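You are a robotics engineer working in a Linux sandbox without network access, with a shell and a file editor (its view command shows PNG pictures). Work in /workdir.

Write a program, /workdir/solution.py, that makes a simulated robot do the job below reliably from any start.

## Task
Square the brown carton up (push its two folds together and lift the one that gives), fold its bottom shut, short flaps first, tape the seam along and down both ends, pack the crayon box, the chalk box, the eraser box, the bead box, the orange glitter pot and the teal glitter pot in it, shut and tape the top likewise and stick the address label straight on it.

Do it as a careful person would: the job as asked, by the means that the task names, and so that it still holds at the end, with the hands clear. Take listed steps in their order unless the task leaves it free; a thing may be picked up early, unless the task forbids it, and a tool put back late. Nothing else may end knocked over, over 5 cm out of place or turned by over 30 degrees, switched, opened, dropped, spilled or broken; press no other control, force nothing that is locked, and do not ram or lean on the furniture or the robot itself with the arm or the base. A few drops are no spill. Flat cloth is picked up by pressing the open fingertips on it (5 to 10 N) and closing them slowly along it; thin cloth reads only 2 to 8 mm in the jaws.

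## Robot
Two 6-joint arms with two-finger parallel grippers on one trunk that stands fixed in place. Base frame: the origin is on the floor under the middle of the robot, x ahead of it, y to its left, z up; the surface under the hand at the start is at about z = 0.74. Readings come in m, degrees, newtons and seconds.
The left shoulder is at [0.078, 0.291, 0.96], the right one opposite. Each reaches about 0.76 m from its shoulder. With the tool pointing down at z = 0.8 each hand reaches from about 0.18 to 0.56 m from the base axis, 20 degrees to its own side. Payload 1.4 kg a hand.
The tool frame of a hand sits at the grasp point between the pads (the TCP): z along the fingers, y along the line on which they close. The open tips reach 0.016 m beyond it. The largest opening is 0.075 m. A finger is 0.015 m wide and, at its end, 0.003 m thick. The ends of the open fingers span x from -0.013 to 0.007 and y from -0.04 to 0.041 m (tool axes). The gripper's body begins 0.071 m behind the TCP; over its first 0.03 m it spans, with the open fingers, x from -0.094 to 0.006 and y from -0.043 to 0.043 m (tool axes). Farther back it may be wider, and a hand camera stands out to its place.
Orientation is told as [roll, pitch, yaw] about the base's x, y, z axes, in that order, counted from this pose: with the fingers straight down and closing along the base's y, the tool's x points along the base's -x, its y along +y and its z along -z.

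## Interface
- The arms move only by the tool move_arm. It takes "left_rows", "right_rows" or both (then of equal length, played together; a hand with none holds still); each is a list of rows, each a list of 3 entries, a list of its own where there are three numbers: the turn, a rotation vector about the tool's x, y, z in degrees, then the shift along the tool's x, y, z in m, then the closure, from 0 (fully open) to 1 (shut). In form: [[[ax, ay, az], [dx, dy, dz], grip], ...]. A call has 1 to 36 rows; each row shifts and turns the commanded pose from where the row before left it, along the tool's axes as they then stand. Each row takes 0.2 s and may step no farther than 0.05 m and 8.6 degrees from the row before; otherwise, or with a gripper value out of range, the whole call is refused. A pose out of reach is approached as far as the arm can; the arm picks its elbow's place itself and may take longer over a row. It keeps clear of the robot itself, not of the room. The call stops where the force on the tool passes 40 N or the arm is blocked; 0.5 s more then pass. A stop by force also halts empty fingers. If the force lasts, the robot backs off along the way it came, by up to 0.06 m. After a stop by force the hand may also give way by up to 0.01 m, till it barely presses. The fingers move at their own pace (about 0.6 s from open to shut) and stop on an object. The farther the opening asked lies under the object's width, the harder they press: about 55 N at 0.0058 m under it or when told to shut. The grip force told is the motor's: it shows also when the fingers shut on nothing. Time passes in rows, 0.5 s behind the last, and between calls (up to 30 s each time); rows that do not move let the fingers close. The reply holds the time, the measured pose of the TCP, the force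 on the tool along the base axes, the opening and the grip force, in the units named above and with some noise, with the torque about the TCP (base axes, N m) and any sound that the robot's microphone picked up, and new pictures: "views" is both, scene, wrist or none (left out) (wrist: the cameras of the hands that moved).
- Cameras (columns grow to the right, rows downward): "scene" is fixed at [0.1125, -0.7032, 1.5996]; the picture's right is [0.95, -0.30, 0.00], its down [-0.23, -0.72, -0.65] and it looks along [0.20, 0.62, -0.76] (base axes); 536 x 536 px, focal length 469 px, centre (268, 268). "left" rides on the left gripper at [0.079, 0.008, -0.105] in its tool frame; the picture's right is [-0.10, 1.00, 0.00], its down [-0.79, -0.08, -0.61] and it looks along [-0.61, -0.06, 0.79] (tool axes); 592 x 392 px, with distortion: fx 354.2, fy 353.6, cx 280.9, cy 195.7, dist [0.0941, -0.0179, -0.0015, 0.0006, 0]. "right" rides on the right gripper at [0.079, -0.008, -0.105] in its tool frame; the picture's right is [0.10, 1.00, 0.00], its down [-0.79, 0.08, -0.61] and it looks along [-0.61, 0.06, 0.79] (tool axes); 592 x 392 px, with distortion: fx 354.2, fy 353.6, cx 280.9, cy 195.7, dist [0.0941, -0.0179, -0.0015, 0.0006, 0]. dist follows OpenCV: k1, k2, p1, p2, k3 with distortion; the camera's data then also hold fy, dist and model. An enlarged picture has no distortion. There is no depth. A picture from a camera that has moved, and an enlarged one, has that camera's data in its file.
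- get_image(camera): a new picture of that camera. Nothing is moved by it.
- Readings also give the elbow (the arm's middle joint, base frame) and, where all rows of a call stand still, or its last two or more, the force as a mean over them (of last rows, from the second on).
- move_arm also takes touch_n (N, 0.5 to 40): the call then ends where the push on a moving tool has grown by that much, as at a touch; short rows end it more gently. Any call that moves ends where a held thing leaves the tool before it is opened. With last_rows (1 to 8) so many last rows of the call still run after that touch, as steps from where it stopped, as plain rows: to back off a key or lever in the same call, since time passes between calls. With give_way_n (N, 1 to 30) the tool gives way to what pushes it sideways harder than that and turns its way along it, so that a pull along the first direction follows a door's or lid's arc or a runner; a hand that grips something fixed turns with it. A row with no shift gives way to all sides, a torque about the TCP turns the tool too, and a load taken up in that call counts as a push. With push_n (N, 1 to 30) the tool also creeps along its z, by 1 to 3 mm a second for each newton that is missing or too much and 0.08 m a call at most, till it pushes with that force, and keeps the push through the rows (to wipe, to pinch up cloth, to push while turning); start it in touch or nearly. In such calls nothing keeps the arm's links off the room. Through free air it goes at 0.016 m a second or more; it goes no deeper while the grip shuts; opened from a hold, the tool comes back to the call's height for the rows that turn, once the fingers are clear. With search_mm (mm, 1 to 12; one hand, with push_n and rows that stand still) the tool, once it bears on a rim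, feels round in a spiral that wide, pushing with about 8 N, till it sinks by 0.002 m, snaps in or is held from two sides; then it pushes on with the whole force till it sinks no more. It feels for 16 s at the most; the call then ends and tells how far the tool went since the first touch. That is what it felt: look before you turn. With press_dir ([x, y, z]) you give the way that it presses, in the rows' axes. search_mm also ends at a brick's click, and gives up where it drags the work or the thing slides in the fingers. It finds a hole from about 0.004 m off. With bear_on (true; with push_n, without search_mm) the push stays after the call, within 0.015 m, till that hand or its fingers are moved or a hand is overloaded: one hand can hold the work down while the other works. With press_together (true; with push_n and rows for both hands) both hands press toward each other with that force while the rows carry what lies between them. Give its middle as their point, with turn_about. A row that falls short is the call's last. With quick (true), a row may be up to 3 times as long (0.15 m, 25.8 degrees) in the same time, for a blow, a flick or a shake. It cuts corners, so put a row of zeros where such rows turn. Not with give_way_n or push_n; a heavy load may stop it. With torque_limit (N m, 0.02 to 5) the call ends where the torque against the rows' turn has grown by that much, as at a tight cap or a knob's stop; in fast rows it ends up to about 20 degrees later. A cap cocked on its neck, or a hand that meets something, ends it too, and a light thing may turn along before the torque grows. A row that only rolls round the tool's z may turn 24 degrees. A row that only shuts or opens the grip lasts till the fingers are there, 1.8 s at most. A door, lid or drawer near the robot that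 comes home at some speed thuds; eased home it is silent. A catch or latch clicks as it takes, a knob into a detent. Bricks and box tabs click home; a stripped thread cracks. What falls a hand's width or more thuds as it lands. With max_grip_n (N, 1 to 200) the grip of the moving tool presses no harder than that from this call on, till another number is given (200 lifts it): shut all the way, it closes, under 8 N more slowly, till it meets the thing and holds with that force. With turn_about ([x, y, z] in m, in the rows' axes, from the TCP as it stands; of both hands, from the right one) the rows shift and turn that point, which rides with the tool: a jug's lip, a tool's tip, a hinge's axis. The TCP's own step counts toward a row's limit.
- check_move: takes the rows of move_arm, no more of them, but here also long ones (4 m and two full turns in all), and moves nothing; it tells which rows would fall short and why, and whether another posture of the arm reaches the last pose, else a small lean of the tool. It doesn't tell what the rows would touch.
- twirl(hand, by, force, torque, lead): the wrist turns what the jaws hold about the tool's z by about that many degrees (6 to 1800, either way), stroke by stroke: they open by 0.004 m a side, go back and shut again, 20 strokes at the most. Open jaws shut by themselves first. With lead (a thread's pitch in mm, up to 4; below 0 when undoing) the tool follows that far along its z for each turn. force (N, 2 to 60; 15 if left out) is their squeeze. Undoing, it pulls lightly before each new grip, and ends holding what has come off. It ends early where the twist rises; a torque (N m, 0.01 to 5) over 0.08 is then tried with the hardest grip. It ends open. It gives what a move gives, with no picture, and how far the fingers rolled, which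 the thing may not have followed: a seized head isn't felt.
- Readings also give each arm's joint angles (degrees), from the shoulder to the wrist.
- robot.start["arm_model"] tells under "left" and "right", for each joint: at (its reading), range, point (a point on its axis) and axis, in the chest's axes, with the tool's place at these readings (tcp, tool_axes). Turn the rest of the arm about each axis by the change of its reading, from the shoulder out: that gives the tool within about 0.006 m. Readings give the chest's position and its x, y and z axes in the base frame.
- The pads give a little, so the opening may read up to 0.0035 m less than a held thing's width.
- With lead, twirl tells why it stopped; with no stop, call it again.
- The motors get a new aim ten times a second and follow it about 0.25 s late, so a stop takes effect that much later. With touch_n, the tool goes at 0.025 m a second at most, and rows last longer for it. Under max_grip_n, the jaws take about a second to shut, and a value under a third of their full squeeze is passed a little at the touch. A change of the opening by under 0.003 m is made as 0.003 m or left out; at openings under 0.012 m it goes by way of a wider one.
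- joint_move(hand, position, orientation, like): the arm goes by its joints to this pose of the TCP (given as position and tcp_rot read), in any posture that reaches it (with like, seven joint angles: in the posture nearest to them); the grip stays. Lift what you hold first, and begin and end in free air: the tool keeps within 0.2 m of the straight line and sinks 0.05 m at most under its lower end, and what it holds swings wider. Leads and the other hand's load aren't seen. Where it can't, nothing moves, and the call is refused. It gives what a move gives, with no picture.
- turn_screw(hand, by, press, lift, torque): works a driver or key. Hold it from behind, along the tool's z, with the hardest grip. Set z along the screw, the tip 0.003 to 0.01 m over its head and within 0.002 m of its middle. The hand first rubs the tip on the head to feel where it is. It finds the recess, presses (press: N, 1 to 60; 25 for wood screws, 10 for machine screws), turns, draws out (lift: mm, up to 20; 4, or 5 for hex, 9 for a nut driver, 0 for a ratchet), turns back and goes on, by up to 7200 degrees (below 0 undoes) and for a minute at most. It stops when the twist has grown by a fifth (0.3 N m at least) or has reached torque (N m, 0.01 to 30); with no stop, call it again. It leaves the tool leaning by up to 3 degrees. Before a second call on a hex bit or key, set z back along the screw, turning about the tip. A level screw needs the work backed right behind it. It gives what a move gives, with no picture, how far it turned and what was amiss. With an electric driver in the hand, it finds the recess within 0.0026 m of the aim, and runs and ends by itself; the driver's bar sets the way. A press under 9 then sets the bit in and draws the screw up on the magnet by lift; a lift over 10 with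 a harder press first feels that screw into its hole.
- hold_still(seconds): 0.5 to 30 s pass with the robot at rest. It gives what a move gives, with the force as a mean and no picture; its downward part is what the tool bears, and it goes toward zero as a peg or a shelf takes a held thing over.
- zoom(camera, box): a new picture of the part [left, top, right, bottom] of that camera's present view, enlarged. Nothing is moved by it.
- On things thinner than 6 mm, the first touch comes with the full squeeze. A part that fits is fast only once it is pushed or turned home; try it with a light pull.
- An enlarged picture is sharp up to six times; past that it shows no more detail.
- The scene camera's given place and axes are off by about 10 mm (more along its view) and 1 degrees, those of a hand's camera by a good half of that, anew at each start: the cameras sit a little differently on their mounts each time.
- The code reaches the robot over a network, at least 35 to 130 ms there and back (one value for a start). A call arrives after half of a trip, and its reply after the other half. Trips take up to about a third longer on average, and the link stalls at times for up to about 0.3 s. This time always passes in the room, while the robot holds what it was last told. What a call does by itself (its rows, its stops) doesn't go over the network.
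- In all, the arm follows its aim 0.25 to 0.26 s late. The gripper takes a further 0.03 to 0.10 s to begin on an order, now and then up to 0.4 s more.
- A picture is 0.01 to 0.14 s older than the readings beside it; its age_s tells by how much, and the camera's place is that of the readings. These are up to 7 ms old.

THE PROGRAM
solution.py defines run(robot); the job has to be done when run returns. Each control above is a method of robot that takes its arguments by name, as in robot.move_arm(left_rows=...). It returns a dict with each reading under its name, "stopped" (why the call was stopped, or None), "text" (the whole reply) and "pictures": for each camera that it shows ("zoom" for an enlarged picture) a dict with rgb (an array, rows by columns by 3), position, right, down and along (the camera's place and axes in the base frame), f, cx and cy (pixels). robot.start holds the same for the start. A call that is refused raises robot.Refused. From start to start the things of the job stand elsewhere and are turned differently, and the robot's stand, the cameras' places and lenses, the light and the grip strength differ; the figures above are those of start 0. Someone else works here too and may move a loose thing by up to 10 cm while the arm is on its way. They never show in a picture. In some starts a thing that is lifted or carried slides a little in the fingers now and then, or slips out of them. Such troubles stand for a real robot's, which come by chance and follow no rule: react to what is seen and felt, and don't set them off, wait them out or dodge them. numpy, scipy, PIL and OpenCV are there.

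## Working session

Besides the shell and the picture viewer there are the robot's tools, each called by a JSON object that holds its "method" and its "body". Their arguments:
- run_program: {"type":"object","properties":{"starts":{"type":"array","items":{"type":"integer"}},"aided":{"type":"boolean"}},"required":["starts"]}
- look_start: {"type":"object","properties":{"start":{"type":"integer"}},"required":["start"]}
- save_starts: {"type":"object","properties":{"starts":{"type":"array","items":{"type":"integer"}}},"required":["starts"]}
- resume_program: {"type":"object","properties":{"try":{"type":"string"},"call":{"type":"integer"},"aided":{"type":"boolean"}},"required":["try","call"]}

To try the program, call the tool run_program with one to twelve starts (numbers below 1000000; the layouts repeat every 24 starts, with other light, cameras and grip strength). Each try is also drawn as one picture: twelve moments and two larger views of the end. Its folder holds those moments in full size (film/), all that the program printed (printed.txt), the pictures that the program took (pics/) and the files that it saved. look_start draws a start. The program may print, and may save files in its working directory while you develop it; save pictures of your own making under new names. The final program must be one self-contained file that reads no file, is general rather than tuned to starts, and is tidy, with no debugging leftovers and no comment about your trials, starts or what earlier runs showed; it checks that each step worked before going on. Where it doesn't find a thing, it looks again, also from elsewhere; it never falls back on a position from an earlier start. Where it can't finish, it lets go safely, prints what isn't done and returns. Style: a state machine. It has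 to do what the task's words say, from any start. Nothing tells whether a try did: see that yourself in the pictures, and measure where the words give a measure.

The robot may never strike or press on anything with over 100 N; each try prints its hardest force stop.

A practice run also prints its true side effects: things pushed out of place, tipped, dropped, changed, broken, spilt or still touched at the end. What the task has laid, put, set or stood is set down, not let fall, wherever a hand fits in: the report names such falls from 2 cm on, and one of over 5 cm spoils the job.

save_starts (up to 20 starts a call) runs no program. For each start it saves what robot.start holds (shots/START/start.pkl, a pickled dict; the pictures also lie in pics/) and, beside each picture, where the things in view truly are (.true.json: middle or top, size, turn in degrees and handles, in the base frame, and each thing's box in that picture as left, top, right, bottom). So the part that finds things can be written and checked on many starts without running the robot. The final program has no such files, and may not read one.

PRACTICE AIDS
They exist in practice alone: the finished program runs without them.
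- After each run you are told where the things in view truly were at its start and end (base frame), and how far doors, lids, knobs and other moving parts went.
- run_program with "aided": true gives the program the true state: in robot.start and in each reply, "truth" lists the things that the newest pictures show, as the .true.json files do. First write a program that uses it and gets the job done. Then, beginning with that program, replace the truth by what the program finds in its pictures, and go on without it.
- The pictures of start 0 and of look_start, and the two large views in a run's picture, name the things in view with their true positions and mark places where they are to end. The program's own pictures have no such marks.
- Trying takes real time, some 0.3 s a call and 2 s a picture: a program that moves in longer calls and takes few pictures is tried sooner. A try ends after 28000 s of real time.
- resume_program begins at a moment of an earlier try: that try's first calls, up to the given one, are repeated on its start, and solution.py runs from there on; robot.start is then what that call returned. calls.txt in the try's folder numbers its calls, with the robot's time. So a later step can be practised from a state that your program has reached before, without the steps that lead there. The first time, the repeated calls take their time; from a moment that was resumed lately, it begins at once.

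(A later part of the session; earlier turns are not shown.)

```bash
cd /workdir; ls; wc -l src/*.py; cat dev/b.sh; cat dev/devlib.py; cat dev/y1.py
```

```text
__pycache__
dev
old
pics
runs
shots
solution.py
src
src_129
start0
tmp
   160 src/a_head.py
   240 src/b_arm.py
   155 src/c_cam.py
   433 src/d_body.py
   172 src/e_flat.py
    71 src/f_carton.py
   203 src/g1_square.py
   239 src/g2_flaps.py
   168 src/g3_tape.py
    32 src/g4_turn.py
   174 src/g5_pack.py
   144 src/g6_label.py
   409 src/g7_see.py
   441 src/h_job.py
  3041 total
#!/bin/bash
# usage: dev/b.sh experiment.py [RUNDIR/CALL ...] ; builds solution.py with the dev harness and these checkpoints (chosen by the clock)
cd /workdir; cat src/*.py > tmp/lib.py; cat src/*.py dev/devlib.py "$1" > solution.py; shift
echo "RESUME = {}" >> solution.py
for c in "$@"; do d=runs/${c%/*}; n=${c#*/}; f=$(ls -t $d/ck_$(printf %04d $n)_* | tail -1); t=$(awk -v n=$n '$1==n{print $2}' $d/calls.txt)
echo "RESUME[$t] = '$(base64 -w0 $f)'" >> solution.py; echo "resume: $f at $t"; done
python3 -m py_compile solution.py

# ======== development harness
import base64, pickle, time, traceback, zlib, inspect
np.set_printoptions(precision=3, suppress=True, linewidth=220)
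LOG = open('log.txt', 'w')
TROUBLES = []
def log(*a):
    if a and isinstance(a[0], str) and a[0] == 'TROUBLE':
        TROUBLES.append(a); arms('trouble'); snap('trouble', None if 'carton' in SPY.job.body.things else vec(.45, 0, .8), .35)
    print(*a, file=LOG, flush=True)
def where(e):
    return '@' + '>'.join('%s:%d' % (f.name, f.lineno) for f in traceback.extract_tb(e.__traceback__)[1:]) if isinstance(e, Trouble) else traceback.format_exc()
RESUME = None
class Spy:
    def __init__(self, robot, calls=0):
        self._r = robot; self.start = robot.start; self.Refused = robot.Refused; self.calls = calls; self.truth = {}; self.clock = robot.start.get('clock', 0); self.job = None; self.verbose = False; self.last = robot.start
        self.note(robot.start)
    def note(self, r):
        self.clock = r.get('clock', self.clock)
        for t in r.get('truth') or []:
            self.truth[t['name']] = dict(t, call=self.calls)
        if 'left_position' in r: self.last = r
    def __getattr__(self, name):
        f = getattr(self._r, name)
        def call(**k):
            r = f(**k); self.calls += 1; self.note(r)
            extra = [l for l in r['text'].split('\n') if name not in ('zoom', 'get_image') and not l.startswith(('left_', 'right_', 'chest', 'clock', 'left joints allow', 'right joints allow', 'truth', 'stops so far'))]
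            if r['stopped'] or extra: log('  #%d t%.0f %s !!' % (self.calls, self.clock, name), r['stopped'] or '', ' ; '.join(extra)[:300])
            return r
        return call
SPY = None
def arms(tag='', hands=HANDS):
    b = SPY.job.body
    log('#%d t%.0f %s' % (SPY.calls, SPY.clock, tag), ' | '.join('%s %s e%s r%s f%s w%.0f F%.0f L%s' % (h[0], ints(1000 * b.arms[h].tip), ints(1000 * (b.arms[h].tip - b.arms[h].aimed @ TIP)), ints(rotvec(b.arms[h].pose.R @ b.arms[h].aimed.R.T)), ints(b.arms[h].felt), 1000*b.arms[h].width, norm(SPY.last[h+'_wrist_force']), ints(10*b.arms[h].lead[1:4])) for h in hands))
def ints(v):
    return '(' + ','.join('%d' % round(x) for x in v) + ')'
def carton_truth():
    s = ''; T = SPY.truth
    for n, t in sorted(T.items(), key=lambda kv: kv[0].split()[::-1]):
        if n.startswith('brown carton') and 'now' in t and t['call'] >= SPY.calls - 1:
            w = n.split()[2:]; k = w[1][0]
            if k == 'w' or abs(t['now']) > 4: s += ' %s%s:%.0f' % (dict(back='K', front='F', left='L', right='R')[w[0]], k, t['now'])
    b = T.get('brown carton inside')
    return s + (' in %s %s' % (ints(1000 * vec(*b['top'])), b.get('yaw')) if b and b['call'] >= SPY.calls - 1 else '')
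def keep(c, tag='', parts=(), points=()):
    im = np.clip(c.rgb, 0, 255).astype(np.uint8)[..., ::-1].copy()
    for part in parts: cv2.polylines(im, [cv2.convexHull(np.rint(16 * np.clip(c.project(part), -2000, 3000)).astype(np.int32))], True, (255, 0, 255), 1, cv2.LINE_AA, 4)
    cv2.imwrite('s%04d_%s.jpg' % (SPY.calls, str(tag).replace(' ', '_')), im, [1, 88])
def dump(cam, tag, **more):
    d = dict(rgb=cv2.imencode('.jpg', np.clip(cam.rgb, 0, 255).astype(np.uint8), [1, 96])[1], p=cam.pose.p, R=cam.pose.R, f=cam.f, c=cam.c, dist=cam.dist, call=SPY.calls, truth=SPY.truth,
             q={h: (a.q, a.errors, a.width) for h, a in SPY.job.body.arms.items()}, **{k: pack(v) for k, v in more.items()})
    pickle.dump(d, open('d%04d_%s.pkl' % (SPY.calls, str(tag).replace(' ', '_')), 'wb'))
def true_place(name):
    t = SPY.truth.get({'gun': 'red tape gun', 'feeder': 'address label', 'card': 'leaflet'}.get(name, name))
    if not t or 'yaw' not in t: return None, ''
    P = level(*t['centre'][:2], TABLE, t['yaw'] + (90 if name in ('feeder', 'card') else 0))
    return (P @ level(-.0965, 0, 0, 0) if name == 'card' else P), ('' if t['call'] >= SPY.calls - 2 else ' old') + (' tilt %s' % t['tilt'] if t.get('tilt', 0) > 5 and name != 'card' else '')
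def seen(name, fit, cameras, guess=None, doubt=None):
    if name == 'flat':
        return log('   #%d flat' % SPY.calls, ints(1000 * fit.p[:2]), round(fit.yaw, 1))
    q = 'o%.2f c%.2f s%.2f' % fit[1:]; F = fit.found
    if name == 'carton':
        log('   #%d carton' % SPY.calls, *(() if F is None else (ints(1000 * F.pose.p), round(F.pose.yaw), 'th%.0f' % F.corner, ints(F.upper))), q, '|', carton_truth())
        for k, c in enumerate(cameras): keep(c, SPY.job.state + str(k), [] if F is None else panel_corners(F)); dump(c, SPY.job.state + str(k), guess=guess, doubt=doubt, found=F)
        return
    if name == 'label':
        for c in cameras: keep(c, 'label_fit', [] if F is None else [brick((*-LABEL / 2, 0), (*LABEL / 2, 0), F)]); dump(c, 'label_fit', place=guess, found=F)
        return log('   #%d label' % SPY.calls, *(() if F is None else (ints(1000 * guess.local(F.p)), round(wrap(F.yaw - guess.yaw), 1))), q)
    T, note = true_place(name); e = ''
    if T is not None and F is not None: e = 'err %s %d%s' % (ints(1000 * (F.p - T.p)[:2]), 0 if 'pot' in name else round(wrap(F.yaw - T.yaw, 180 if name in GOODS else 360)), note)
    log('   #%d %s' % (SPY.calls, name), *(() if F is None else (ints(1000 * F.p[:2]), round(F.yaw))), q, e)
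    if SPY.job.state not in ('survey', 'find_carton') or name == 'card':
        for k, c in enumerate(cameras):
            keep(c, '%s%d' % (name, k), [] if F is None else [p for l in layers_at(LOOKS[name], F) for p in l]); dump(c, '%s%d' % (name, k), found=F)
def snap(tag='', at=None, size=.26):
    job = SPY.job; C = job.body.things.get('carton')
    c = job.body.look(C.pose.p + .03 * Z if at is None else at, size); log('   #%d %s' % (SPY.calls, tag), true_pose(), carton_truth()); keep(c, tag); return c
def true_pose():
    F = true_frame(None)
    return '' if F is None else 'T%s %d%s' % (ints(1000 * F.p), round(wrap(heading(F.R[:, 1]) - 90, 180)), '' if abs(F.R[2, 2]) > .998 else ' tilt%d' % round(np.degrees(np.arccos(abs(F.R[2, 2])))))
SNAPS = False
def dbg(t):
    if not SNAPS: return arms(t)
    b = SPY.job.body; C = b.things.get('carton'); c = b.look(C.pose.p + .03 * Z, .26); keep(c, t); F = true_frame(None)
    if F is not None and abs(F.R[2, 2]) > .9: G = level(*F.p, wrap(heading(F.R[:, 1]) - 90 + 38, 180) - 38)
    else: G = BASE
    log('#%d %s' % (SPY.calls, t), ' | '.join('%s %s e%s r%.0f f%s w%.0f' % (h[0], ints(1000 * G.local(a.tip)), ints(1000 * (a.tip - a.aimed @ TIP) @ G.R), norm(rotvec(a.pose.R @ a.aimed.R.T)), ints(a.felt @ G.R), 1000 * a.width) for h, a in b.arms.items() if norm(a.aimed.p - PARK[h].p) > .03), true_pose(), carton_truth())
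def fitlog(tag, guess, **doubt):
    c = SPY.job.body.look(guess.pose.p + .03 * Z, .26); f = locate_carton([c], guess, **{**dict(spread=.015, turn=8, shear=10, bend=(8, 15, 8, 8)), **doubt}); F = f.found
    log('   #%d %s' % (SPY.calls, tag), ints(1000 * F.pose.p), round(F.pose.yaw), 'th%.0f' % F.corner, ints(F.upper), 'o%.2f c%.2f s%.2f' % f[1:], '|', carton_truth()); keep(c, tag, panel_corners(F)); return F
def tape_views(job, C):
    body = job.body; dump(body.look(C.pose.p + .04 * Z, .15), 'tape_top', carton=C)
    for h, x in (('left', -1), ('right', 1)):
        c = body.view(h, C.pose @ vec(x * .11, 0, .02), .22, C.pose.R @ vec(x, 0, .5)); keep(c, 'tape_' + h); dump(c, 'tape_' + h, carton=C); body.park(h)
def inside_view(job):
    C = job.carton
    for n in GOODS:
        t = SPY.truth.get(n)
        if t and PACK[n] not in job.todo and t['call'] >= SPY.calls - 1: log('      ', n, ints(1000 * C.pose.local(t['centre'])), round(wrap(t['yaw'] - C.pose.yaw, 180)), t.get('tilt'))
    if not set(PACK.values()) & set(job.todo):
        c = job.body.view('left', C.pose.p, .3); keep(c, 'inside'); dump(c, 'inside', carton=C)
def label_view(job, A, tag):
    F = A.label if tag == 'taken' else A.place
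    c = job.body.look(F.p, .15); keep(c, 'label_' + tag); dump(c, 'label_' + tag, place=F, hold=A.hold); t = SPY.truth.get('address label')
    if t and t['call'] == SPY.calls: log('    label', tag, ints(1000 * F.local(vec(*t['centre']))), 'yaw %.1f' % wrap(t['yaw'] + 90 - F.yaw, 180), 'tilt', t['tilt'])
def pack(o):
    if isinstance(o, tuple) and hasattr(o, '_fields'): return ('__nt__', type(o).__name__, [pack(v) for v in o])
    if isinstance(o, dict): return {k: pack(v) for k, v in o.items()}
    if isinstance(o, list): return [pack(v) for v in o]
    if isinstance(o, tuple): return ('__t__', [pack(v) for v in o])
    if hasattr(o, '__dict__') and type(o).__name__ in globals(): return ('__o__', type(o).__name__, pack({k: v for k, v in o.__dict__.items() if k not in ('robot', 'left', 'right') and not (k == 'body' and type(o).__name__ != 'Job')}))
    return o
def checkpoint():
    job = SPY.job; job.body.scene.rgb = np.zeros(job.body.scene.rgb.shape, np.uint8)
    open('ck_%04d_%s.pkl' % (SPY.calls, job.state), 'wb').write(zlib.compress(pickle.dumps((SPY.calls, pack(job), SPY.truth))))
    log('== %s #%d t%.0f wall %.0f' % (job.state, SPY.calls, SPY.clock, time.time() - T0))
def unpack_state(o):
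    if isinstance(o, dict): return {k: unpack_state(v) for k, v in o.items()}
    if isinstance(o, list): return [unpack_state(v) for v in o]
    if isinstance(o, tuple):
        if o[0] == '__nt__': return globals()[o[1]](*unpack_state(o[2]))
        if o[0] == '__t__': return tuple(unpack_state(o[1]))
        x = object.__new__(globals()[o[1]]); x.__dict__.update(unpack_state(o[2])); return x
    return o
def begin(robot):
    global SPY, T0
    T0 = time.time()
    if RESUME:
        import os; clock = robot.start.get('clock')
        if clock is None: log('no clock', os.getcwd(), list(robot.start), robot.start['text'][:200]); m = re.search(r'clock: ([\d.]+)', robot.start['text']); clock = float(m.group(1)) if m else 0
        calls, packed, truth = pickle.loads(zlib.decompress(base64.b64decode(RESUME[min(RESUME, key=lambda t: abs(t - clock))])))
        SPY = Spy(robot, calls); job = unpack_state(packed); body = job.eyes.body = job.body; body.robot = SPY; body.heard = ''; SPY.truth = {**truth, **SPY.truth}
        body.left, body.right = body.arms['left'], body.arms['right']; job.visits = Counter(job.visits)
        for a in body.arms.values(): a.astray = getattr(a, 'astray', False)
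        if 'left_position' in robot.start: body.read(robot.start)
    else:
        SPY = Spy(robot); job = Job(SPY)
    SPY.job = job
    return job
def drive(job, until=(), troubles=2):
    n0 = len(TROUBLES)
    seq = Counter()
    while job.state and job.state not in until and len(TROUBLES) - n0 <= troubles:
        key = (job.state, len(job.todo)); seq[key] += 1
        if seq[key] > dict(make_room=9, place_flat=5).get(job.state, 4): print('loop', key); break
        checkpoint(); job.step()
    checkpoint()
def run(robot):
    job = begin(robot)
    try:
        experiment(job, job.body)
    except Exception:
        log(traceback.format_exc()); print('failed:', traceback.format_exc()[-120:])
    log('end #%d t%.0f wall %.0f' % (SPY.calls, SPY.clock, time.time() - T0), job.todo); print('state', job.state, 'todo', len(job.todo))
def true_frame(guess):
    """The carton's true frame (z toward the bottom flaps) from the newest picture's truth."""
    T = {n[13:]: t for n, t in SPY.truth.items() if n.startswith('brown carton') and t['call'] == SPY.calls and 'centre' in t}
    walls = {'front': (-SHORT / 2 * Y, Y, .0465), 'back': (SHORT / 2 * Y, -Y, .0465), 'left': (-LONG / 2 * X, X, .0425), 'right': (LONG / 2 * X, -X, .0425)}
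    a, b = [], []
    for n, t in T.items():
        w = n.split() or ['front', 'wall']; c, inw, h = walls[w[0]]
        if w[1] != 'wall': c = c + (-1 if w[1] == 'top' else 1) * Z * (h + .0375 * cos(t['now'])) + inw * .0375 * sin(t['now'])
        a.append(c); b.append(t['centre'])
    if len(a) < 3: return None
    a, b = np.array(a), np.array(b); R, _ = Rotation.align_vectors(b - b.mean(0), a - a.mean(0)); R = R.as_matrix()
    return Pose(b.mean(0) - R @ a.mean(0), R)
SNAPS = True
def experiment(job, body):
    drive(job, (), 2)
```

```bash
cd /workdir; cat src/h_job.py
```

```text
# ---------------------------------------------------------------- laying out the work

def work_spot(card, on_table):
    """The carton as it is to stand: in easy reach, well on the table and clear of the card."""
    def cost(carton):
        return abs(carton.pose.p[0] - .47) + 10 * (max(.13 - on_table(carton.pose.p), 0) + max(.04 - gap(carton.hull, [card]), 0))

    return min((standing(x, -.05 - .5 * max(x - .47, 0), -38) for x in np.arange(.43, .531, .005)), key=cost)


def work_zones(carton, beside=.14):
    """What must be free round the carton, for the hands and for the gun."""
    ground = level(*carton.pose.p[:2], TABLE, carton.pose.yaw)
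    return [block(ground, (-.2, -.14, 0), (.15, beside, .06)), block(ground, (-.2, -.04, 0), (.22, .04, .06))]


def squaring_room(body, flat, work):
    squaring = Squaring(body, flat)
    return min(squaring.room, StandingUp(body, "left", LEFT, squaring.lying(65), work._replace(corner=65)).room)


def squaring_spot(body, flat, work):
    """The place nearest to the flat carton where it can be squared and stood up."""
    places = [level(x, y, TABLE, yaw) for x in (.43, .45, .47, .49) for y in (0, .04, .08, .12) for yaw in (-100, -90, -80)]
    places = [place for place in places if gap(moved(FLAT, place), [body.things["card"]]) > .015]
    places.sort(key=lambda place: norm(place.p - flat.p) + .002 * abs(wrap(place.yaw - flat.yaw)))
    rooms = []
    for place in [flat] + places:
        rooms.append(squaring_room(body, place, work))
        if rooms[-1] > (8 if place is flat else 11):
            break
    log("  squaring rooms", ints(rooms))
    return ([flat] + places)[int(np.argmax(rooms))]


# ---------------------------------------------------------------- the job

ANY_CARD = block(BASE, (.6, -.45, .7), (1.2, .4, 1.04))
SQUARE, LABEL_ON, GUN_BACK = "square the carton up", "stick the label on", "put the tape gun back"
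SHUT_END = {end: f"fold the {end} shut and tape it" for end in ("bottom", "top")}
PACK = {name: f"pack the {name}" for name in GOODS}


class Job:
    """The state machine. Each state does one step, checks it and names the next state.

    After trouble the hands let go and draw back, and the state begins again with a new look."""

    TRIES = {"make_room": 16, "place_flat": 14, "square": 8, "stand_up": 10, "true_up": 6, "crease": 8, "centre": 12, "turn": 10, "pack": 8}
    AFTER_TROUBLE = {"square": "stand_up", "fold": "review", "tape": "review", "check_tape": "review", "lean": "review", "pack": "centre"}

    def __init__(self, robot):
        self.body = Body(robot)
        self.eyes = Eyes(self.body)
        self.state, self.visits = "find_carton", Counter()
        self.todo = [SQUARE, SHUT_END["bottom"], *PACK.values(), SHUT_END["top"], LABEL_ON]
        self.flat = self.flat_goal = self.outcomes = self.carton = self.work = None
        self.gun_home = self.gun_rest = self.gun_grip = self.in_hand = None

    def step(self):
        self.visits[self.state] += 1
        if self.visits[self.state] > self.TRIES.get(self.state, 5):
            print(f"{self.state}: giving up")
            self.state = "return_gun" if GUN_BACK in self.todo and self.state != "return_gun" else None
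            return
        try:
            self.state = getattr(self, self.state)()
        except Exception as trouble:
            print(f"{self.state}: {trouble}"); log("TROUBLE", self.state, trouble, where(trouble))
            self.state = self.AFTER_TROUBLE.get(self.state, self.state)
            self.recover()

    def recover(self):
        for _ in range(3):
            try:
                return self.let_go()
            except Exception as trouble:
                print(f"letting go: {trouble}"); log("TROUBLE", "let_go", trouble, where(trouble))

    def let_go(self):
        """Put down what is held, stop pressing, and draw the hands back."""
        body = self.body
        if "gun" not in body.things and self.gun_rest is not None and holds_gun(body):
            self.lay_gun(self.gun_rest)
        if self.in_hand and body.left.width > .02:
            self.put_aside()
        self.in_hand = None
        for hand, arm in body.arms.items():
            arm.carry()
            body.move(**{hand: [FREE] + [closure(arm.width + .02)] * 3 * arm.pinching}, max_grip_n=200)
        for hand in HANDS:
            body.leave(hand)
        body.park(*HANDS)

    def done(self, step):
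        if step in self.todo:
            self.todo.remove(step)
            self.visits.clear()

    @property
    def end(self):
        """The end of the carton that is being shut."""
        return "bottom" if SHUT_END["bottom"] in self.todo else "top"

    def see_carton(self, *guesses, **doubt):
        guesses = guesses or [self.carton]
        carton = self.eyes.carton(guesses, **doubt) or self.eyes.carton(guesses, **{**doubt, "spread": .05, "turn": 20})
        if carton is None:
            raise Trouble("the carton is not as expected")
        self.carton = carton
        return carton

    # -------------------------------------------------------------- getting ready

    def find_carton(self):
        body = self.body
        body.move(left=0.0, right=0.0)
        body.things["card"] = ANY_CARD
        self.flat = self.eyes.flat()
        self.eyes.seek("card")
        return "calibrate"

    def calibrate(self):
        body, sightings = self.body, {}
        for hand, arm in body.arms.items():
            sightings[hand] = []
            for pose in calibration_poses(body, hand, self.flat, 11):
                body.travel(hand, pose)
                body.wait(.5)
                camera = body.picture(hand)
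                edges = aligned_on_flat(camera, self.flat)
                if edges is not None:
                    sightings[hand].append(Sighting(arm.q - WIND_UP * arm.strain, camera, edges))
            body.park(hand)
        before, self.flat = self.flat, self.eyes.flat(self.flat)
        camera = body.look(self.flat.p, .28)
        edges = aligned_on_flat(camera, self.flat)
        if not near(before, self.flat, .005, 1.5) or edges is None or min(map(len, sightings.values())) < 6:
            return "calibrate"
        self.flat, misfits = calibrate(body, self.flat, sightings, [Sighting(None, camera, edges)]); log("calibrated", {h: len(s) for h, s in sightings.items()}, np.round(misfits, 1), self.flat.p, self.flat.yaw)
        return "survey"

    def survey(self):
        body, eyes = self.body, self.eyes
        eyes.table = None
        missing = eyes.seek("card", "gun", "feeder", *GOODS)
        if missing:
            raise Trouble("not to be seen: " + ", ".join(missing))
        self.work = work_spot(body.things["card"], eyes.on_table)
        self.flat = eyes.flat(self.flat)
        self.flat_goal = squaring_spot(body, self.flat, self.work); log("  work", self.work.pose.p, "flat", self.flat.p, round(self.flat.yaw), "->", self.flat_goal.p, round(self.flat_goal.yaw))
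        return "shift_gun"

    def zones(self, beside=.14):
        """What must be kept free for the steps to come."""
        zones = work_zones(self.work, beside)
        if SQUARE in self.todo:
            zones += [moved(FLAT, frame) for frame in sliding_way(self.flat, self.flat_goal, FLAT, self.body.things["card"])]
            zones.append(block(self.flat_goal, (-.225, -.09, 0), (.225, .09, .06)))
        return zones

    def fetch_gun(self, grip=None):
        """Take the gun up in this grip, or in the plain one that reaches it."""
        body, eyes = self.body, self.eyes
        for _ in range(4):
            gun = eyes.places["gun"] if "gun" in body.things else eyes.find("gun")
            chosen = grip or plain_grip(body, gun)
            over_gun(body, gun, chosen)
            if eyes.confirm("gun", "right") and take_gun(body, eyes.places["gun"], chosen):
                return chosen
            body.right.carry()
        raise Trouble("the tape gun could not be taken")

    def lay_gun(self, place):
        lay_gun(self.body, place)
        self.eyes.note("gun", place)
        if not self.eyes.confirm("gun", "right"):
            raise Trouble("the tape gun does not lie where it was put")

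    def shift_gun(self):
        """Lay the gun out of the way, and turned so that it can be taken for taping."""
        body, eyes = self.body, self.eyes
        self.gun_grip = self.fetch_gun()
        self.gun_rest = eyes.places["gun"]
        if self.gun_home is None:
            self.gun_home = eyes.places["gun"]
            self.todo.append(GUN_BACK)
        self.gun_rest = gun_rest(body, self.gun_grip, self.zones() + body.surroundings, eyes.on_table)
        self.lay_gun(self.gun_rest)
        body.park("right")
        return "make_room"

    def take(self, name, to_pack):
        """Take up one of the goods; tell whether the jaws hold it."""
        body, eyes = self.body, self.eyes
        grip, _ = best_grip(body, name, eyes.places[name], to_pack)
        over_good(body, name, eyes.places[name], grip)
        if not eyes.confirm(name, "left"):
            return False
        self.in_hand = name
        if not pick(body, name, eyes.places[name], grip):
            raise Trouble(f"the {name} is not held")
        return True

    def put_aside(self):
        body, good = self.body, GOODS[self.in_hand]
        spots = grid((.27, .18), (.6, .56), .02, TABLE).reshape(-1, 3)
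        gaps = np.min([distance_to(zone, spots) for zone in self.zones(.17)] + [self.eyes.on_table(spots)], 0)
        place = set_aside(body, self.in_hand, spots[gaps > good.size[0] / 2 + .025, :2])
        self.eyes.note(self.in_hand, place)
        self.in_hand = None

    def make_room(self):
        """Move the goods that lie in the way of the work."""
        for name in GOODS:
            if name not in self.body.things:
                self.eyes.find(name)
            if gap(self.body.things[name], self.zones(.17)) < .008:
                if self.take(name, False):
                    self.put_aside()
                return "make_room"
        self.body.park("left")
        return "place_flat"

    # -------------------------------------------------------------- opening the carton

    def place_flat(self):
        body = self.body
        self.flat = self.eyes.flat(self.flat)
        if near(self.flat, self.flat_goal, .01, 4) or squaring_room(body, self.flat, self.work) > 8:
            return "square"
        way = sliding_way(self.flat, self.flat_goal, FLAT, body.things["card"])
        self.flat = slide(body, way, FLAT, FLAT_PRESSES)
        body.things["carton"] = moved(FLAT, self.flat)
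        body.park(*HANDS)
        return "place_flat"

    def square(self):
        body = self.body
        squaring = Squaring(body, self.flat)
        width, force = ((.012, 18), (.015, 21), (.009, 21))[(self.visits["square"] - 1) % 3]
        self.outcomes = [squaring.lying(65), squaring.lying(35, -.16), squaring.lying(4, -.18)]
        squaring.reach(width)
        if not near(self.eyes.flat(self.flat), self.flat, .006, 2) or not squaring.pop(force):
            return "place_flat"
        body.things["carton"] = self.outcomes[0]
        squaring.open(); dbg("opened")
        return "stand_up"

    def stand_up(self):
        body = self.body
        body.park("right")
        lying = self.see_carton(*self.outcomes, spread=.025, shear=14)
        self.outcomes[0] = lying
        if lying.corner < 15:
            return "place_flat"
        if lying.pose.R[2, 2] < .5:
            self.outcomes[1] = self.carton = self.work._replace(corner=lying.corner)
            StandingUp(body, "left", LEFT, lying, self.carton).stand()
        return "true_up"

    def true_up(self):
        """Bring the tube to its spot and square it, with the far flap leaned in as a brace."""
        carton = self.see_carton(spread=.02, turn=10, shear=12)
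        lean_far_flap(self.body, carton, truing_shapes(carton, self.work)); dbg("trued")
        self.carton = self.work.folded([FAR], 25)
        self.body.park("left")
        return "crease"

    def crease(self):
        body, carton = self.body, self.see_carton(shear=10, bend=(6, 15, 6, 6))
        if carton.upper[FAR] < 10 or abs(carton.corner - 90) > 16 or not near(carton.pose, self.work.pose, .03, 10):
            return "true_up"
        if carton.upper[FAR] > 42 and abs(carton.corner - 90) < 9:
            self.done(SQUARE)
            return "centre"
        crease_far_flap(body, carton); dbg("creased")
        self.carton = body.things["carton"] = carton.folded([FAR], 60)._replace(corner=90.0)
        body.park("right")
        return "crease"

    # -------------------------------------------------------------- shutting and taping an end

    def fold(self):
        folding = Folding(self.body, self.eyes, self.carton._replace(corner=90.0))
        if self.carton.upper[LEFT] < 30:
            folding.short_flaps()
        folding.left_flap()
        self.carton = folding.right_flap()
        return "tape"

    def see_flaps(self):
        """See from all sides how the upper flaps stand; tell whether they are shut."""
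        self.carton = self.carton._replace(upper=(70.0, 70.0, 25.0, 45.0))
        carton = self.see_carton(views=3, spread=.025, turn=10, shear=4, bend=(25,) * 4)
        if min(carton.upper[RIGHT:]) > 78:
            self.carton = carton._replace(upper=SHUT)
        return self.carton.upper == SHUT

    def review(self):
        return "check_tape" if self.see_flaps() else "centre"

    def tape(self):
        body = self.body
        if not body.left.force.any():
            self.carton = hold_shut(body, self.eyes, self.carton)
        self.fetch_gun(REVERSED)
        carton = self.see_carton(spread=.008, turn=3, bend=(0, 0, 15, 15))
        if min(carton.upper) < 78:
            raise Trouble("the flaps are not shut")
        carton = self.carton = carton._replace(upper=SHUT)
        taping = Taping(body, carton)
        taping.begin(); dbg("begun")
        taping.hold_down(carton); dbg("held")
        taping.finish(); dbg("cut")
        self.lay_gun(self.gun_rest)
        body.move(left=[FREE, body.left.aimed.shifted(.04 * Z)])
        body.park(*HANDS)
        return "check_tape"

    def check_tape(self):
        self.carton = self.see_carton(bend=(0,) * 4)._replace(upper=SHUT)
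        if self.eyes.tape_missing(self.carton):
            self.see_flaps()
            return "centre"
        end = self.end
        self.done(SHUT_END[end])
        return "turn" if end == "bottom" else "label"

    def turn(self):
        """Tip the carton from its open flaps onto its end, and from there stand it on its bottom."""
        body = self.body
        carton = self.carton = self.eyes.posture(self.carton)
        if carton.pose.R[2, 2] < .5:
            self.carton = standing(*self.work.pose.p[:2], self.work.pose.yaw, lower=SHUT)
            StandingUp(body, "right", FAR, carton, self.carton).stand()
        elif carton.lower == SHUT:
            if not near(carton.pose, self.work.pose, .01, 3.5):
                self.slide_carton(self.work.pose)
            return "centre"
        elif near(carton.pose, self.work.pose, .03, 12):
            self.carton = postures(carton)[1]
            tip_over(body, carton)
        else:
            self.slide_carton(self.work.pose)
        body.park(*HANDS)
        return "turn"

    def slide_carton(self, goal):
        body, carton = self.body, self.carton
        shape = moved(carton.hull, carton.pose.inverse())
        way = sliding_way(carton.pose, level(*goal.p[:2], carton.pose.p[2], goal.yaw), shape, body.things["card"])
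        self.carton = body.things["carton"] = carton._replace(pose=slide(body, way, shape, CARTON_CLAMPS))
        self.see_carton(bend=(6 * (carton.upper != SHUT),) * 4)

    def centre(self):
        if not near(self.carton.pose, self.work.pose, .018, 7):
            self.slide_carton(self.work.pose)
            return "centre"
        if self.end == "top" and set(PACK.values()) & set(self.todo):
            return "pack"
        if self.carton.upper == SHUT:
            return "tape"
        return "lean" if self.carton.upper[FAR] < 10 else "fold"

    def pack(self):
        body = self.body
        name = next(name for name, step in PACK.items() if step in self.todo)
        place = self.eyes.places[name] if name in body.things else self.eyes.find(name)
        to_pack = best_grip(body, name, place, True)[1] > 6
        if not self.take(name, to_pack):
            return "pack"
        if not to_pack:
            self.put_aside()
            return "pack"
        put_in(body, self.carton, name)
        self.in_hand = None
        if self.eyes.in_carton(name, self.carton) or self.eyes.seek(name):
            self.done(PACK[name])
        self.see_carton(spread=.006, turn=3); inside_view(self)
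        return "centre"

    def lean(self):
        self.body.park("left")
        lean_far_flap(self.body, self.carton)
        self.carton = self.carton.folded([FAR], 25)
        self.body.park("right")
        self.see_carton(bend=(6, 15, 6, 6))
        return "centre"

    # -------------------------------------------------------------- the label, and clearing up

    def label(self):
        body, eyes = self.body, self.eyes
        body.travel("right", body.lookout("right", eyes.places["feeder"].shifted(.075 * Z).p, .25))
        if not eyes.confirm("feeder", "right"):
            return "label"
        labelling = Labelling(body, eyes.places["feeder"].shifted(.075 * Z), self.carton)
        labelling.take(); label_view(self, labelling, "taken")
        labelling.bring(); label_view(self, labelling, "laid")
        for _ in range(3):
            laid = eyes.label(labelling.place, LAYING[2])
            if laid is None:
                raise Trouble("the label is not in the hand")
            if near(laid, labelling.place, .02, 8):
                break
            labelling.correct(laid)
        labelling.stick()
        labelling.smooth()
        body.park(*HANDS); label_view(self, labelling, "smoothed")
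        stuck = eyes.label(labelling.place)
        if stuck and near(stuck, labelling.place, .03, 10):
            self.done(LABEL_ON)
        return "return_gun"

    def return_gun(self):
        body, carton = self.body, self.see_carton(bend=(0,) * 4)

        def in_the_way(shift):
            hull = Block(carton.hull.pose.shifted(shift), carton.hull.half)
            room = min(1000 * gun_room(self.gun_home, [hull]), grip_rooms(body, [self.gun_home], [self.gun_grip], [hull])[0] + 4)
            return room < (22 if shift.any() else 10) - 15 * (grip_rooms(body, [self.gun_home], [self.gun_grip])[0] < 18)

        shift = next(y * Y for y in np.arange(0, .3, .01) if y > .28 or not in_the_way(y * Y))
        if shift.any():
            self.slide_carton(carton.pose.shifted(shift))
            return "return_gun"
        self.fetch_gun(self.gun_grip)
        self.lay_gun(self.gun_home)
        body.park(*HANDS)
        self.done(GUN_BACK)
        return None


def run(robot):
    job = Job(robot)
    while job.state:
        job.step()
    print("Not done: " + "; ".join(job.todo) if job.todo else "The carton is packed, taped and labelled.")
```

```bash
cd /workdir; cat src/a_head.py src/b_arm.py
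```

```text
"""Erect, tape, pack, close and label a carton with two soft arms.

The job is a state machine (class Job). The arms first calibrate themselves on the flat carton.
Lengths are in metres, angles in degrees, places in the robot's base frame.
"""
import re
from collections import Counter, namedtuple
from contextlib import suppress

import cv2
import numpy as np
from scipy import ndimage
from scipy.optimize import least_squares
from scipy.spatial.transform import Rotation, Slerp

X, Y, Z = np.eye(3)
HANDS = ("left", "right")
SIDE = {"left": 1.0, "right": -1.0}
TABLE = 0.74


class Trouble(Exception):
    """A step did not work and could not be put right."""


# ---------------------------------------------------------------- geometry

def vec(*numbers):
    return np.array(numbers, float)


def norm(v):
    return float(np.linalg.norm(v))


def unit(v):
    return np.asarray(v, float) / (np.linalg.norm(v, axis=-1, keepdims=True) + 1e-12)


def dot(a, b):
    return (a * b).sum(-1)


def sin(degrees):
    return np.sin(np.radians(degrees))


def cos(degrees):
    return np.cos(np.radians(degrees))


def angle_of(x, y):
    return np.degrees(np.arctan2(y, x))


def heading(v):
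    return float(angle_of(v[0], v[1]))


def wrap(angle, period=360.0):
    return (angle + period / 2) % period - period / 2


def rot(axis, degrees):
    x, y, z = unit(axis)
    cross = np.array([[0, -z, y], [z, 0, -x], [-y, x, 0]])
    return np.eye(3) + sin(degrees) * cross + (1 - cos(degrees)) * cross @ cross


def rotvec(R):
    return np.degrees(Rotation.from_matrix(R).as_rotvec())


def from_rotvec(v):
    return rot(v, norm(v))


def axes(z, x=None, y=None):
    """Right-handed axes from the z axis and a hint for one of the others."""
    z = unit(z)
    y = unit(np.cross(z, x)) if x is not None else unit(np.asarray(y, float) - np.dot(y, z) * z)
    return np.column_stack([np.cross(y, z), y, z])


class Pose(namedtuple("Pose", "p R")):
    """A place and a turn. `a @ b` chains poses, `a @ points` maps points out of the frame."""

    def __matmul__(self, other):
        if isinstance(other, Pose):
            return Pose(self.p + self.R @ other.p, self.R @ other.R)
        return self.p + np.asarray(other, float) @ self.R.T

    def inverse(self):
        return Pose(-self.R.T @ self.p, self.R.T)

    def local(self, points):
        return (np.asarray(points, float) - self.p) @ self.R

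    def shifted(self, by):
        return Pose(self.p + by, self.R)

    def turned(self, R, about):
        return Pose(about + R @ (self.p - about), R @ self.R)

    def toward(self, other, part):
        turn = from_rotvec(part * rotvec(self.R.T @ other.R))
        return Pose(self.p + part * (other.p - self.p), self.R @ turn)

    @property
    def yaw(self):
        return heading(self.R[:, 0])


def stack(poses):
    return Pose(np.array([pose.p for pose in poses]), np.array([pose.R for pose in poses]))


def level(x, y, z, yaw):
    return Pose(vec(x, y, z), rot(Z, yaw))


Block = namedtuple("Block", "pose half")


def block(frame, low, high):
    """The box between two corners of a frame."""
    low, high = np.asarray(low, float), np.asarray(high, float)
    return Block(Pose(frame @ ((low + high) / 2), frame.R), np.abs(high - low) / 2)


def moved(box, frame):
    return Block(frame @ box.pose, box.half)


def distance_to(box, points):
    beyond = np.abs(box.pose.local(points)) - box.half
    return np.linalg.norm(np.maximum(beyond, 0), axis=-1) + np.minimum(beyond.max(-1), 0)


def corners_of(box):
    return box.pose @ (vec(*[(x, y, z) for x in (-1, 1) for y in (-1, 1) for z in (-1, 1)]) * box.half)


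def gap(box, others):
    """The least distance between the corners of one box and the others, or theirs and it."""
    return min(distance_to(a, corners_of(b)).min() for other in others for a, b in ((box, other), (other, box)))


def near(frame, other, distance, turn):
    return norm((frame.p - other.p)[:2]) < distance and abs(wrap(frame.yaw - other.yaw)) < turn


def inside(corners, points):
    """How far points lie inside a convex outline."""
    sides = unit(np.roll(corners, -1, 0) - corners)
    return dot(points[..., None, :2] - corners, sides[:, ::-1] * vec(-1, 1)).min(-1)


BASE = level(0, 0, 0, 0)


# ---------------------------------------------------------------- the arms

DOWN = np.diag([-1.0, 1.0, -1.0])
TIP = vec(-0.003, 0, 0.016)
WIDEST = 0.075
LIMITS = vec((-148, 173), (-88, 118), (2, 175), (-88, 88), (2, 178), (-118, 118))
FRICTION = vec(0.25, 1.05, 0.9, 1.05, 0.95, 0.9)
WIND_UP = 0.075
STIFFNESS = np.radians(vec(80, 80, 80, 10, 10, 10))

# An arm's errors: joint zeros, shift and tilt of its foot, sag of four joints under their load,
# shift and tilt of its camera. The usual values, and how far they may lie from them.
USUAL_ERRORS = vec(0, 0, .3, 1.2, .8, 0, .006, 0, 0, 0, -.8, 0, .06, .04, .45, .9, 0, 0, 0, 0, 0, 0)
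ERROR_SPREAD = vec(.3, .8, .6, 1.5, 1.5, 6, .006, .005, .005, .5, .6, .3, .06, .08, .2, .4,
                   .005, .005, .005, .45, .45, .45)

# Balls that cover the hand, in the tool's axes: x, y, z, radius.
FINGER_BALLS = vec((-.003, .002, .008, .008), (-.002, .004, -.008, .008), (-.017, .004, -.009, .008),
                   (-.005, .008, -.026, .011), (-.029, .007, -.028, .011), (-.008, .012, -.05, .014),
                   (-.042, .011, -.045, .013), (-.063, .011, -.055, .012), (-.082, .011, -.061, .011))
TIP_BALLS = [9, 10, 11, 18, 19, 20]
PALM_BALLS = vec(*[(x, y, -.086, .017) for x in (-.009, -.044, -.079) for y in (-.031, 0, .031)],
                 (-.044, 0, -.125, .036), (-.082, 0, -.118, .018), (.018, 0, -.122, .011),
                 (.046, 0, -.12, .011), (.082, 0, -.116, .021))


def chain(hand, q):
    """Tool places, tool axes, points along the links and joint loads for rows of joint angles."""
    s = SIDE[hand]
    q = np.atleast_2d(q)[:, :, None]
    out = cos(q[:, 0]) * X - s * sin(q[:, 0]) * Y
    across = np.cross(Z, out)

    def pitched(angle):
        return cos(angle) * out - sin(angle) * Z, sin(angle) * out + cos(angle) * Z

    shoulder = vec(.06, .3 * s, .96) + .02 * out
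    elbow = shoulder + .264 * pitched(q[:, 1])[1]
    ahead, above = pitched(q[:, 1] + q[:, 2] - 90)
    wrist = elbow + .245 * ahead + .06 * above
    link, up = pitched(q[:, 1] + q[:, 2] + q[:, 3] - 90)
    knuckle = wrist + .074 * link
    swing, roll = s * (q[:, 4] - 90), -s * q[:, 5]
    z = cos(swing) * link + sin(swing) * across
    side = cos(swing) * across - sin(swing) * link
    x = sin(roll) * side - cos(roll) * up
    p = knuckle + .1663 * z + .044 * x
    masses = [(1, 1.47, (shoulder + elbow) / 2), (2, .98, (elbow + wrist) / 2),
              (3, .47, .3 * wrist + .7 * knuckle), (4, 1.0, knuckle + .052 * z)]
    joints = [(1, shoulder, across), (2, elbow, across), (3, wrist, across), (4, knuckle, s * up)]
    loads = [sum((np.cross(middle - at, -9.81 * mass * Z) * axis).sum(1)
                 for link_number, mass, middle in masses if link_number >= number)
             for number, at, axis in joints]
    links = [shoulder, elbow, elbow + .06 * above, wrist, knuckle, knuckle + .055 * up]
    return p, np.stack([x, np.cross(z, x), z], -1), np.stack(links, 1), np.stack(loads, 1)


def joint_angles(hand, pose):
    """The joint angles (elbow up) of one or many tool poses; beyond reach the elbow leaves its range."""
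    s = SIDE[hand]
    x, z = pose.R[..., 0], pose.R[..., 2]
    knuckle = pose.p - .1663 * z - .044 * x - vec(.06, .3 * s, .96)
    out = unit(knuckle * vec(1, 1, 0))
    across = np.cross(Z, out)
    link = unit(z - dot(z, across)[..., None] * across)
    wrist = knuckle - .074 * link - .02 * out
    upper, fore = .264, np.hypot(.245, .06)
    span = (dot(wrist, wrist) - upper ** 2 - fore ** 2) / (2 * upper * fore)
    bend = np.degrees(np.arccos(np.clip(span, -1, 1)))
    q2 = angle_of(wrist[..., 2], dot(wrist, out)) - angle_of(upper + fore * cos(bend), fore * sin(bend))
    q3 = bend + angle_of(.245, .06) - 100 * np.maximum(span - 1, 0)
    q4 = wrap(angle_of(dot(link, out), -link[..., 2]) - q2 - q3 + 90)
    q5 = 90 + s * angle_of(dot(z, link), dot(z, across))
    under = np.cross(across, link)
    q6 = -s * angle_of(dot(under, x), dot(np.cross(under, x), z))
    return np.stack([-s * angle_of(out[..., 0], out[..., 1]), q2, q3, q4, q5, q6], -1)


def levers(hand, q, point):
    """Joint torques (rows) for a newton along each base axis (columns) at a point of the tool."""
    p, R, _, _ = chain(hand, q + .01 * np.vstack([np.zeros(6), np.eye(6)]))
    places = p + R @ point
    return (places[1:] - places[0]) / np.radians(.01)


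def room_in_joints(q):
    """Degrees left to the nearest joint stop, to a straight elbow or to a locked wrist."""
    q = np.asarray(q)
    stops = np.minimum(q - LIMITS[:, 0], LIMITS[:, 1] - q).min(-1)
    return np.minimum(stops, np.minimum((q[..., 2] - 24) / 2, 78 - np.abs(q[..., 4] - 90)))


def foot_error(hand, errors):
    foot, tilt = vec(.06, .3 * SIDE[hand], .919), from_rotvec(errors[9:12])
    return Pose(foot - tilt @ foot + errors[6:9], tilt)


def joint_errors(hand, q, errors):
    return errors[:6] + np.pad(errors[12:16] * chain(hand, q)[3], ((0, 0), (1, 1)))


def true_chain(hand, q, errors):
    """Where the tool and the links really are at these motor angles."""
    p, R, links, _ = chain(hand, q + joint_errors(hand, q, errors))
    foot = foot_error(hand, errors)
    return foot @ p, foot.R @ R, foot @ links


def read_pose(reply, hand):
    turn = Rotation.from_euler("xyz", reply[hand + "_tcp_rot"], degrees=True).as_matrix()
    return Pose(np.array(reply[hand + "_position"], float), turn @ DOWN)


def pointing(toward, tilt, roll=0.0):
    """Tool axes: straight down, then tilted so that the fingers point toward a heading, then rolled."""
    return rot(Z, toward) @ rot(Y, -tilt) @ DOWN @ rot(Z, roll)


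def tip_at(point, R):
    """The tool pose that puts the middle between the fingertips at a point."""
    return Pose(np.asarray(point, float) - R @ TIP, R)


def drawn_back(pose, distance):
    return pose.shifted(-distance * pose.R[:, 2])


def closure(width):
    return float(np.clip(1 - width / WIDEST, 0, 1))


class Arm:
    """One arm: its calibration, its last readings and what it was last told."""

    def __init__(self, hand, reply):
        self.hand = hand
        self.errors = USUAL_ERRORS.copy()
        self.sent = read_pose(reply, hand)
        self.aim = joint_angles(hand, self.sent)
        self.lead = self.bias = np.zeros(6)
        self.force = np.zeros(3)
        self.carry()
        self.read(reply)
        self.astray = True
        self.grip = closure(self.width)
        picture = reply["pictures"][hand]
        self.mount = self.sent.inverse() @ Camera(picture).pose

    def read(self, reply):
        self.q = joint_angles(self.hand, read_pose(reply, self.hand))
        self.width, self.joints = reply[self.hand + "_gripper_width"], list(reply[self.hand + "_joint angles"])

    def carry(self, held=None, balls=np.zeros((0, 4)), weight=0.0, weight_at=np.zeros(3)):
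        """Note what the hand holds: its frame in the tool's axes, balls that cover it and its weight."""
        frame = BASE if held is None else held
        self.held, self.load = held, np.c_[frame @ balls[:, :3], balls[:, 3]]
        self.weight, self.weight_at, self.presses_at = weight, frame @ weight_at, TIP

    @property
    def pinching(self):
        return self.grip == 1 and self.width > .0012

    def pose_at(self, q):
        p, R, _ = true_chain(self.hand, q, self.errors)
        return Pose(p[0], R[0])

    @property
    def strain(self):
        """How far each motor is behind its command."""
        return self.aim + self.lead + self.bias - self.q

    def bias_for(self, q, force):
        """How far beyond these angles the soft motors must be sent to bear the load and press."""
        if not self.weight and not force.any():
            return np.zeros(6)
        return (levers(self.hand, q, self.presses_at) @ force
                + levers(self.hand, q, self.weight_at)[:, 2] * self.weight) / STIFFNESS

    def force_for(self, deflection):
        """The force at the pressing point that best explains so much give in the motors."""
        per_newton = levers(self.hand, self.q, self.presses_at) / STIFFNESS[:, None]
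        return np.linalg.lstsq(per_newton / FRICTION[:, None], deflection / FRICTION, rcond=None)[0]

    @property
    def felt(self):
        """The force with which the hand presses."""
        return self.force_for(self.strain - self.bias_for(self.q, np.zeros(3)))

    @property
    def wanting(self):
        """The further force that would bring the hand to its aim."""
        return self.force_for(self.aim - self.q + WIND_UP * self.strain)

    @property
    def pose(self):
        return self.pose_at(self.q - WIND_UP * self.strain)

    @property
    def aimed(self):
        return self.pose_at(self.aim)

    @property
    def tip(self):
        return self.pose @ TIP

    @property
    def lag(self):
        return self.tip - self.aimed @ TIP

    def angles(self, pose):
        """The motor angles that really bring the tool to a pose, or to each of a stack of poses."""
        foot = foot_error(self.hand, self.errors).inverse()
        q = joint_angles(self.hand, Pose(foot @ pose.p, foot.R @ pose.R))
        return q - joint_errors(self.hand, q.reshape(-1, 6), self.errors).reshape(q.shape)

    def room(self, *poses):
        return float(room_in_joints(self.angles(stack(poses))).min())

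    def in_joints(self, rows):
        """Rows of (pose, grip, force) with motor angles for the poses. The arm stops short of poses just beyond its reach."""
        q, reached, least = self.aim, self.aimed, min(-3, room_in_joints(self.aim) - 1)
        for pose, grip, force in rows:
            if self.room(pose) > least:
                q, reached = self.angles(pose), pose
            elif norm(pose.p - reached.p) > .03:
                raise Trouble(f"the {self.hand} arm cannot reach")
            yield q, grip, force

    def balls(self, q, width=None):
        """Middles (rows by balls by 3) and radii of balls that cover the arm and its load."""
        p, R, links = true_chain(self.hand, q, self.errors)
        finger = FINGER_BALLS + vec(0, (self.width if width is None else width) / 2, 0, 0)
        tool = np.vstack([finger, finger * vec(1, -1, 1, 1), PALM_BALLS, self.load])
        spots = [(0, 1, .5, .05), (0, 1, .8, .05), (1, 2, .3, .06), (2, 3, .25, .04), (2, 3, .5, .04),
                 (2, 3, .75, .04), (2, 3, 1, .045), (3, 4, 1, .038), (4, 5, 1, .04)]
        along = np.stack([links[:, a] + part * (links[:, b] - links[:, a]) for a, b, part, _ in spots], 1)
        middles = np.concatenate([along, p[:, None] + np.einsum("nij,kj->nki", R, tool[:, :3])], 1)
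        return middles, np.r_[[spot[3] for spot in spots], tool[:, 3]]
```

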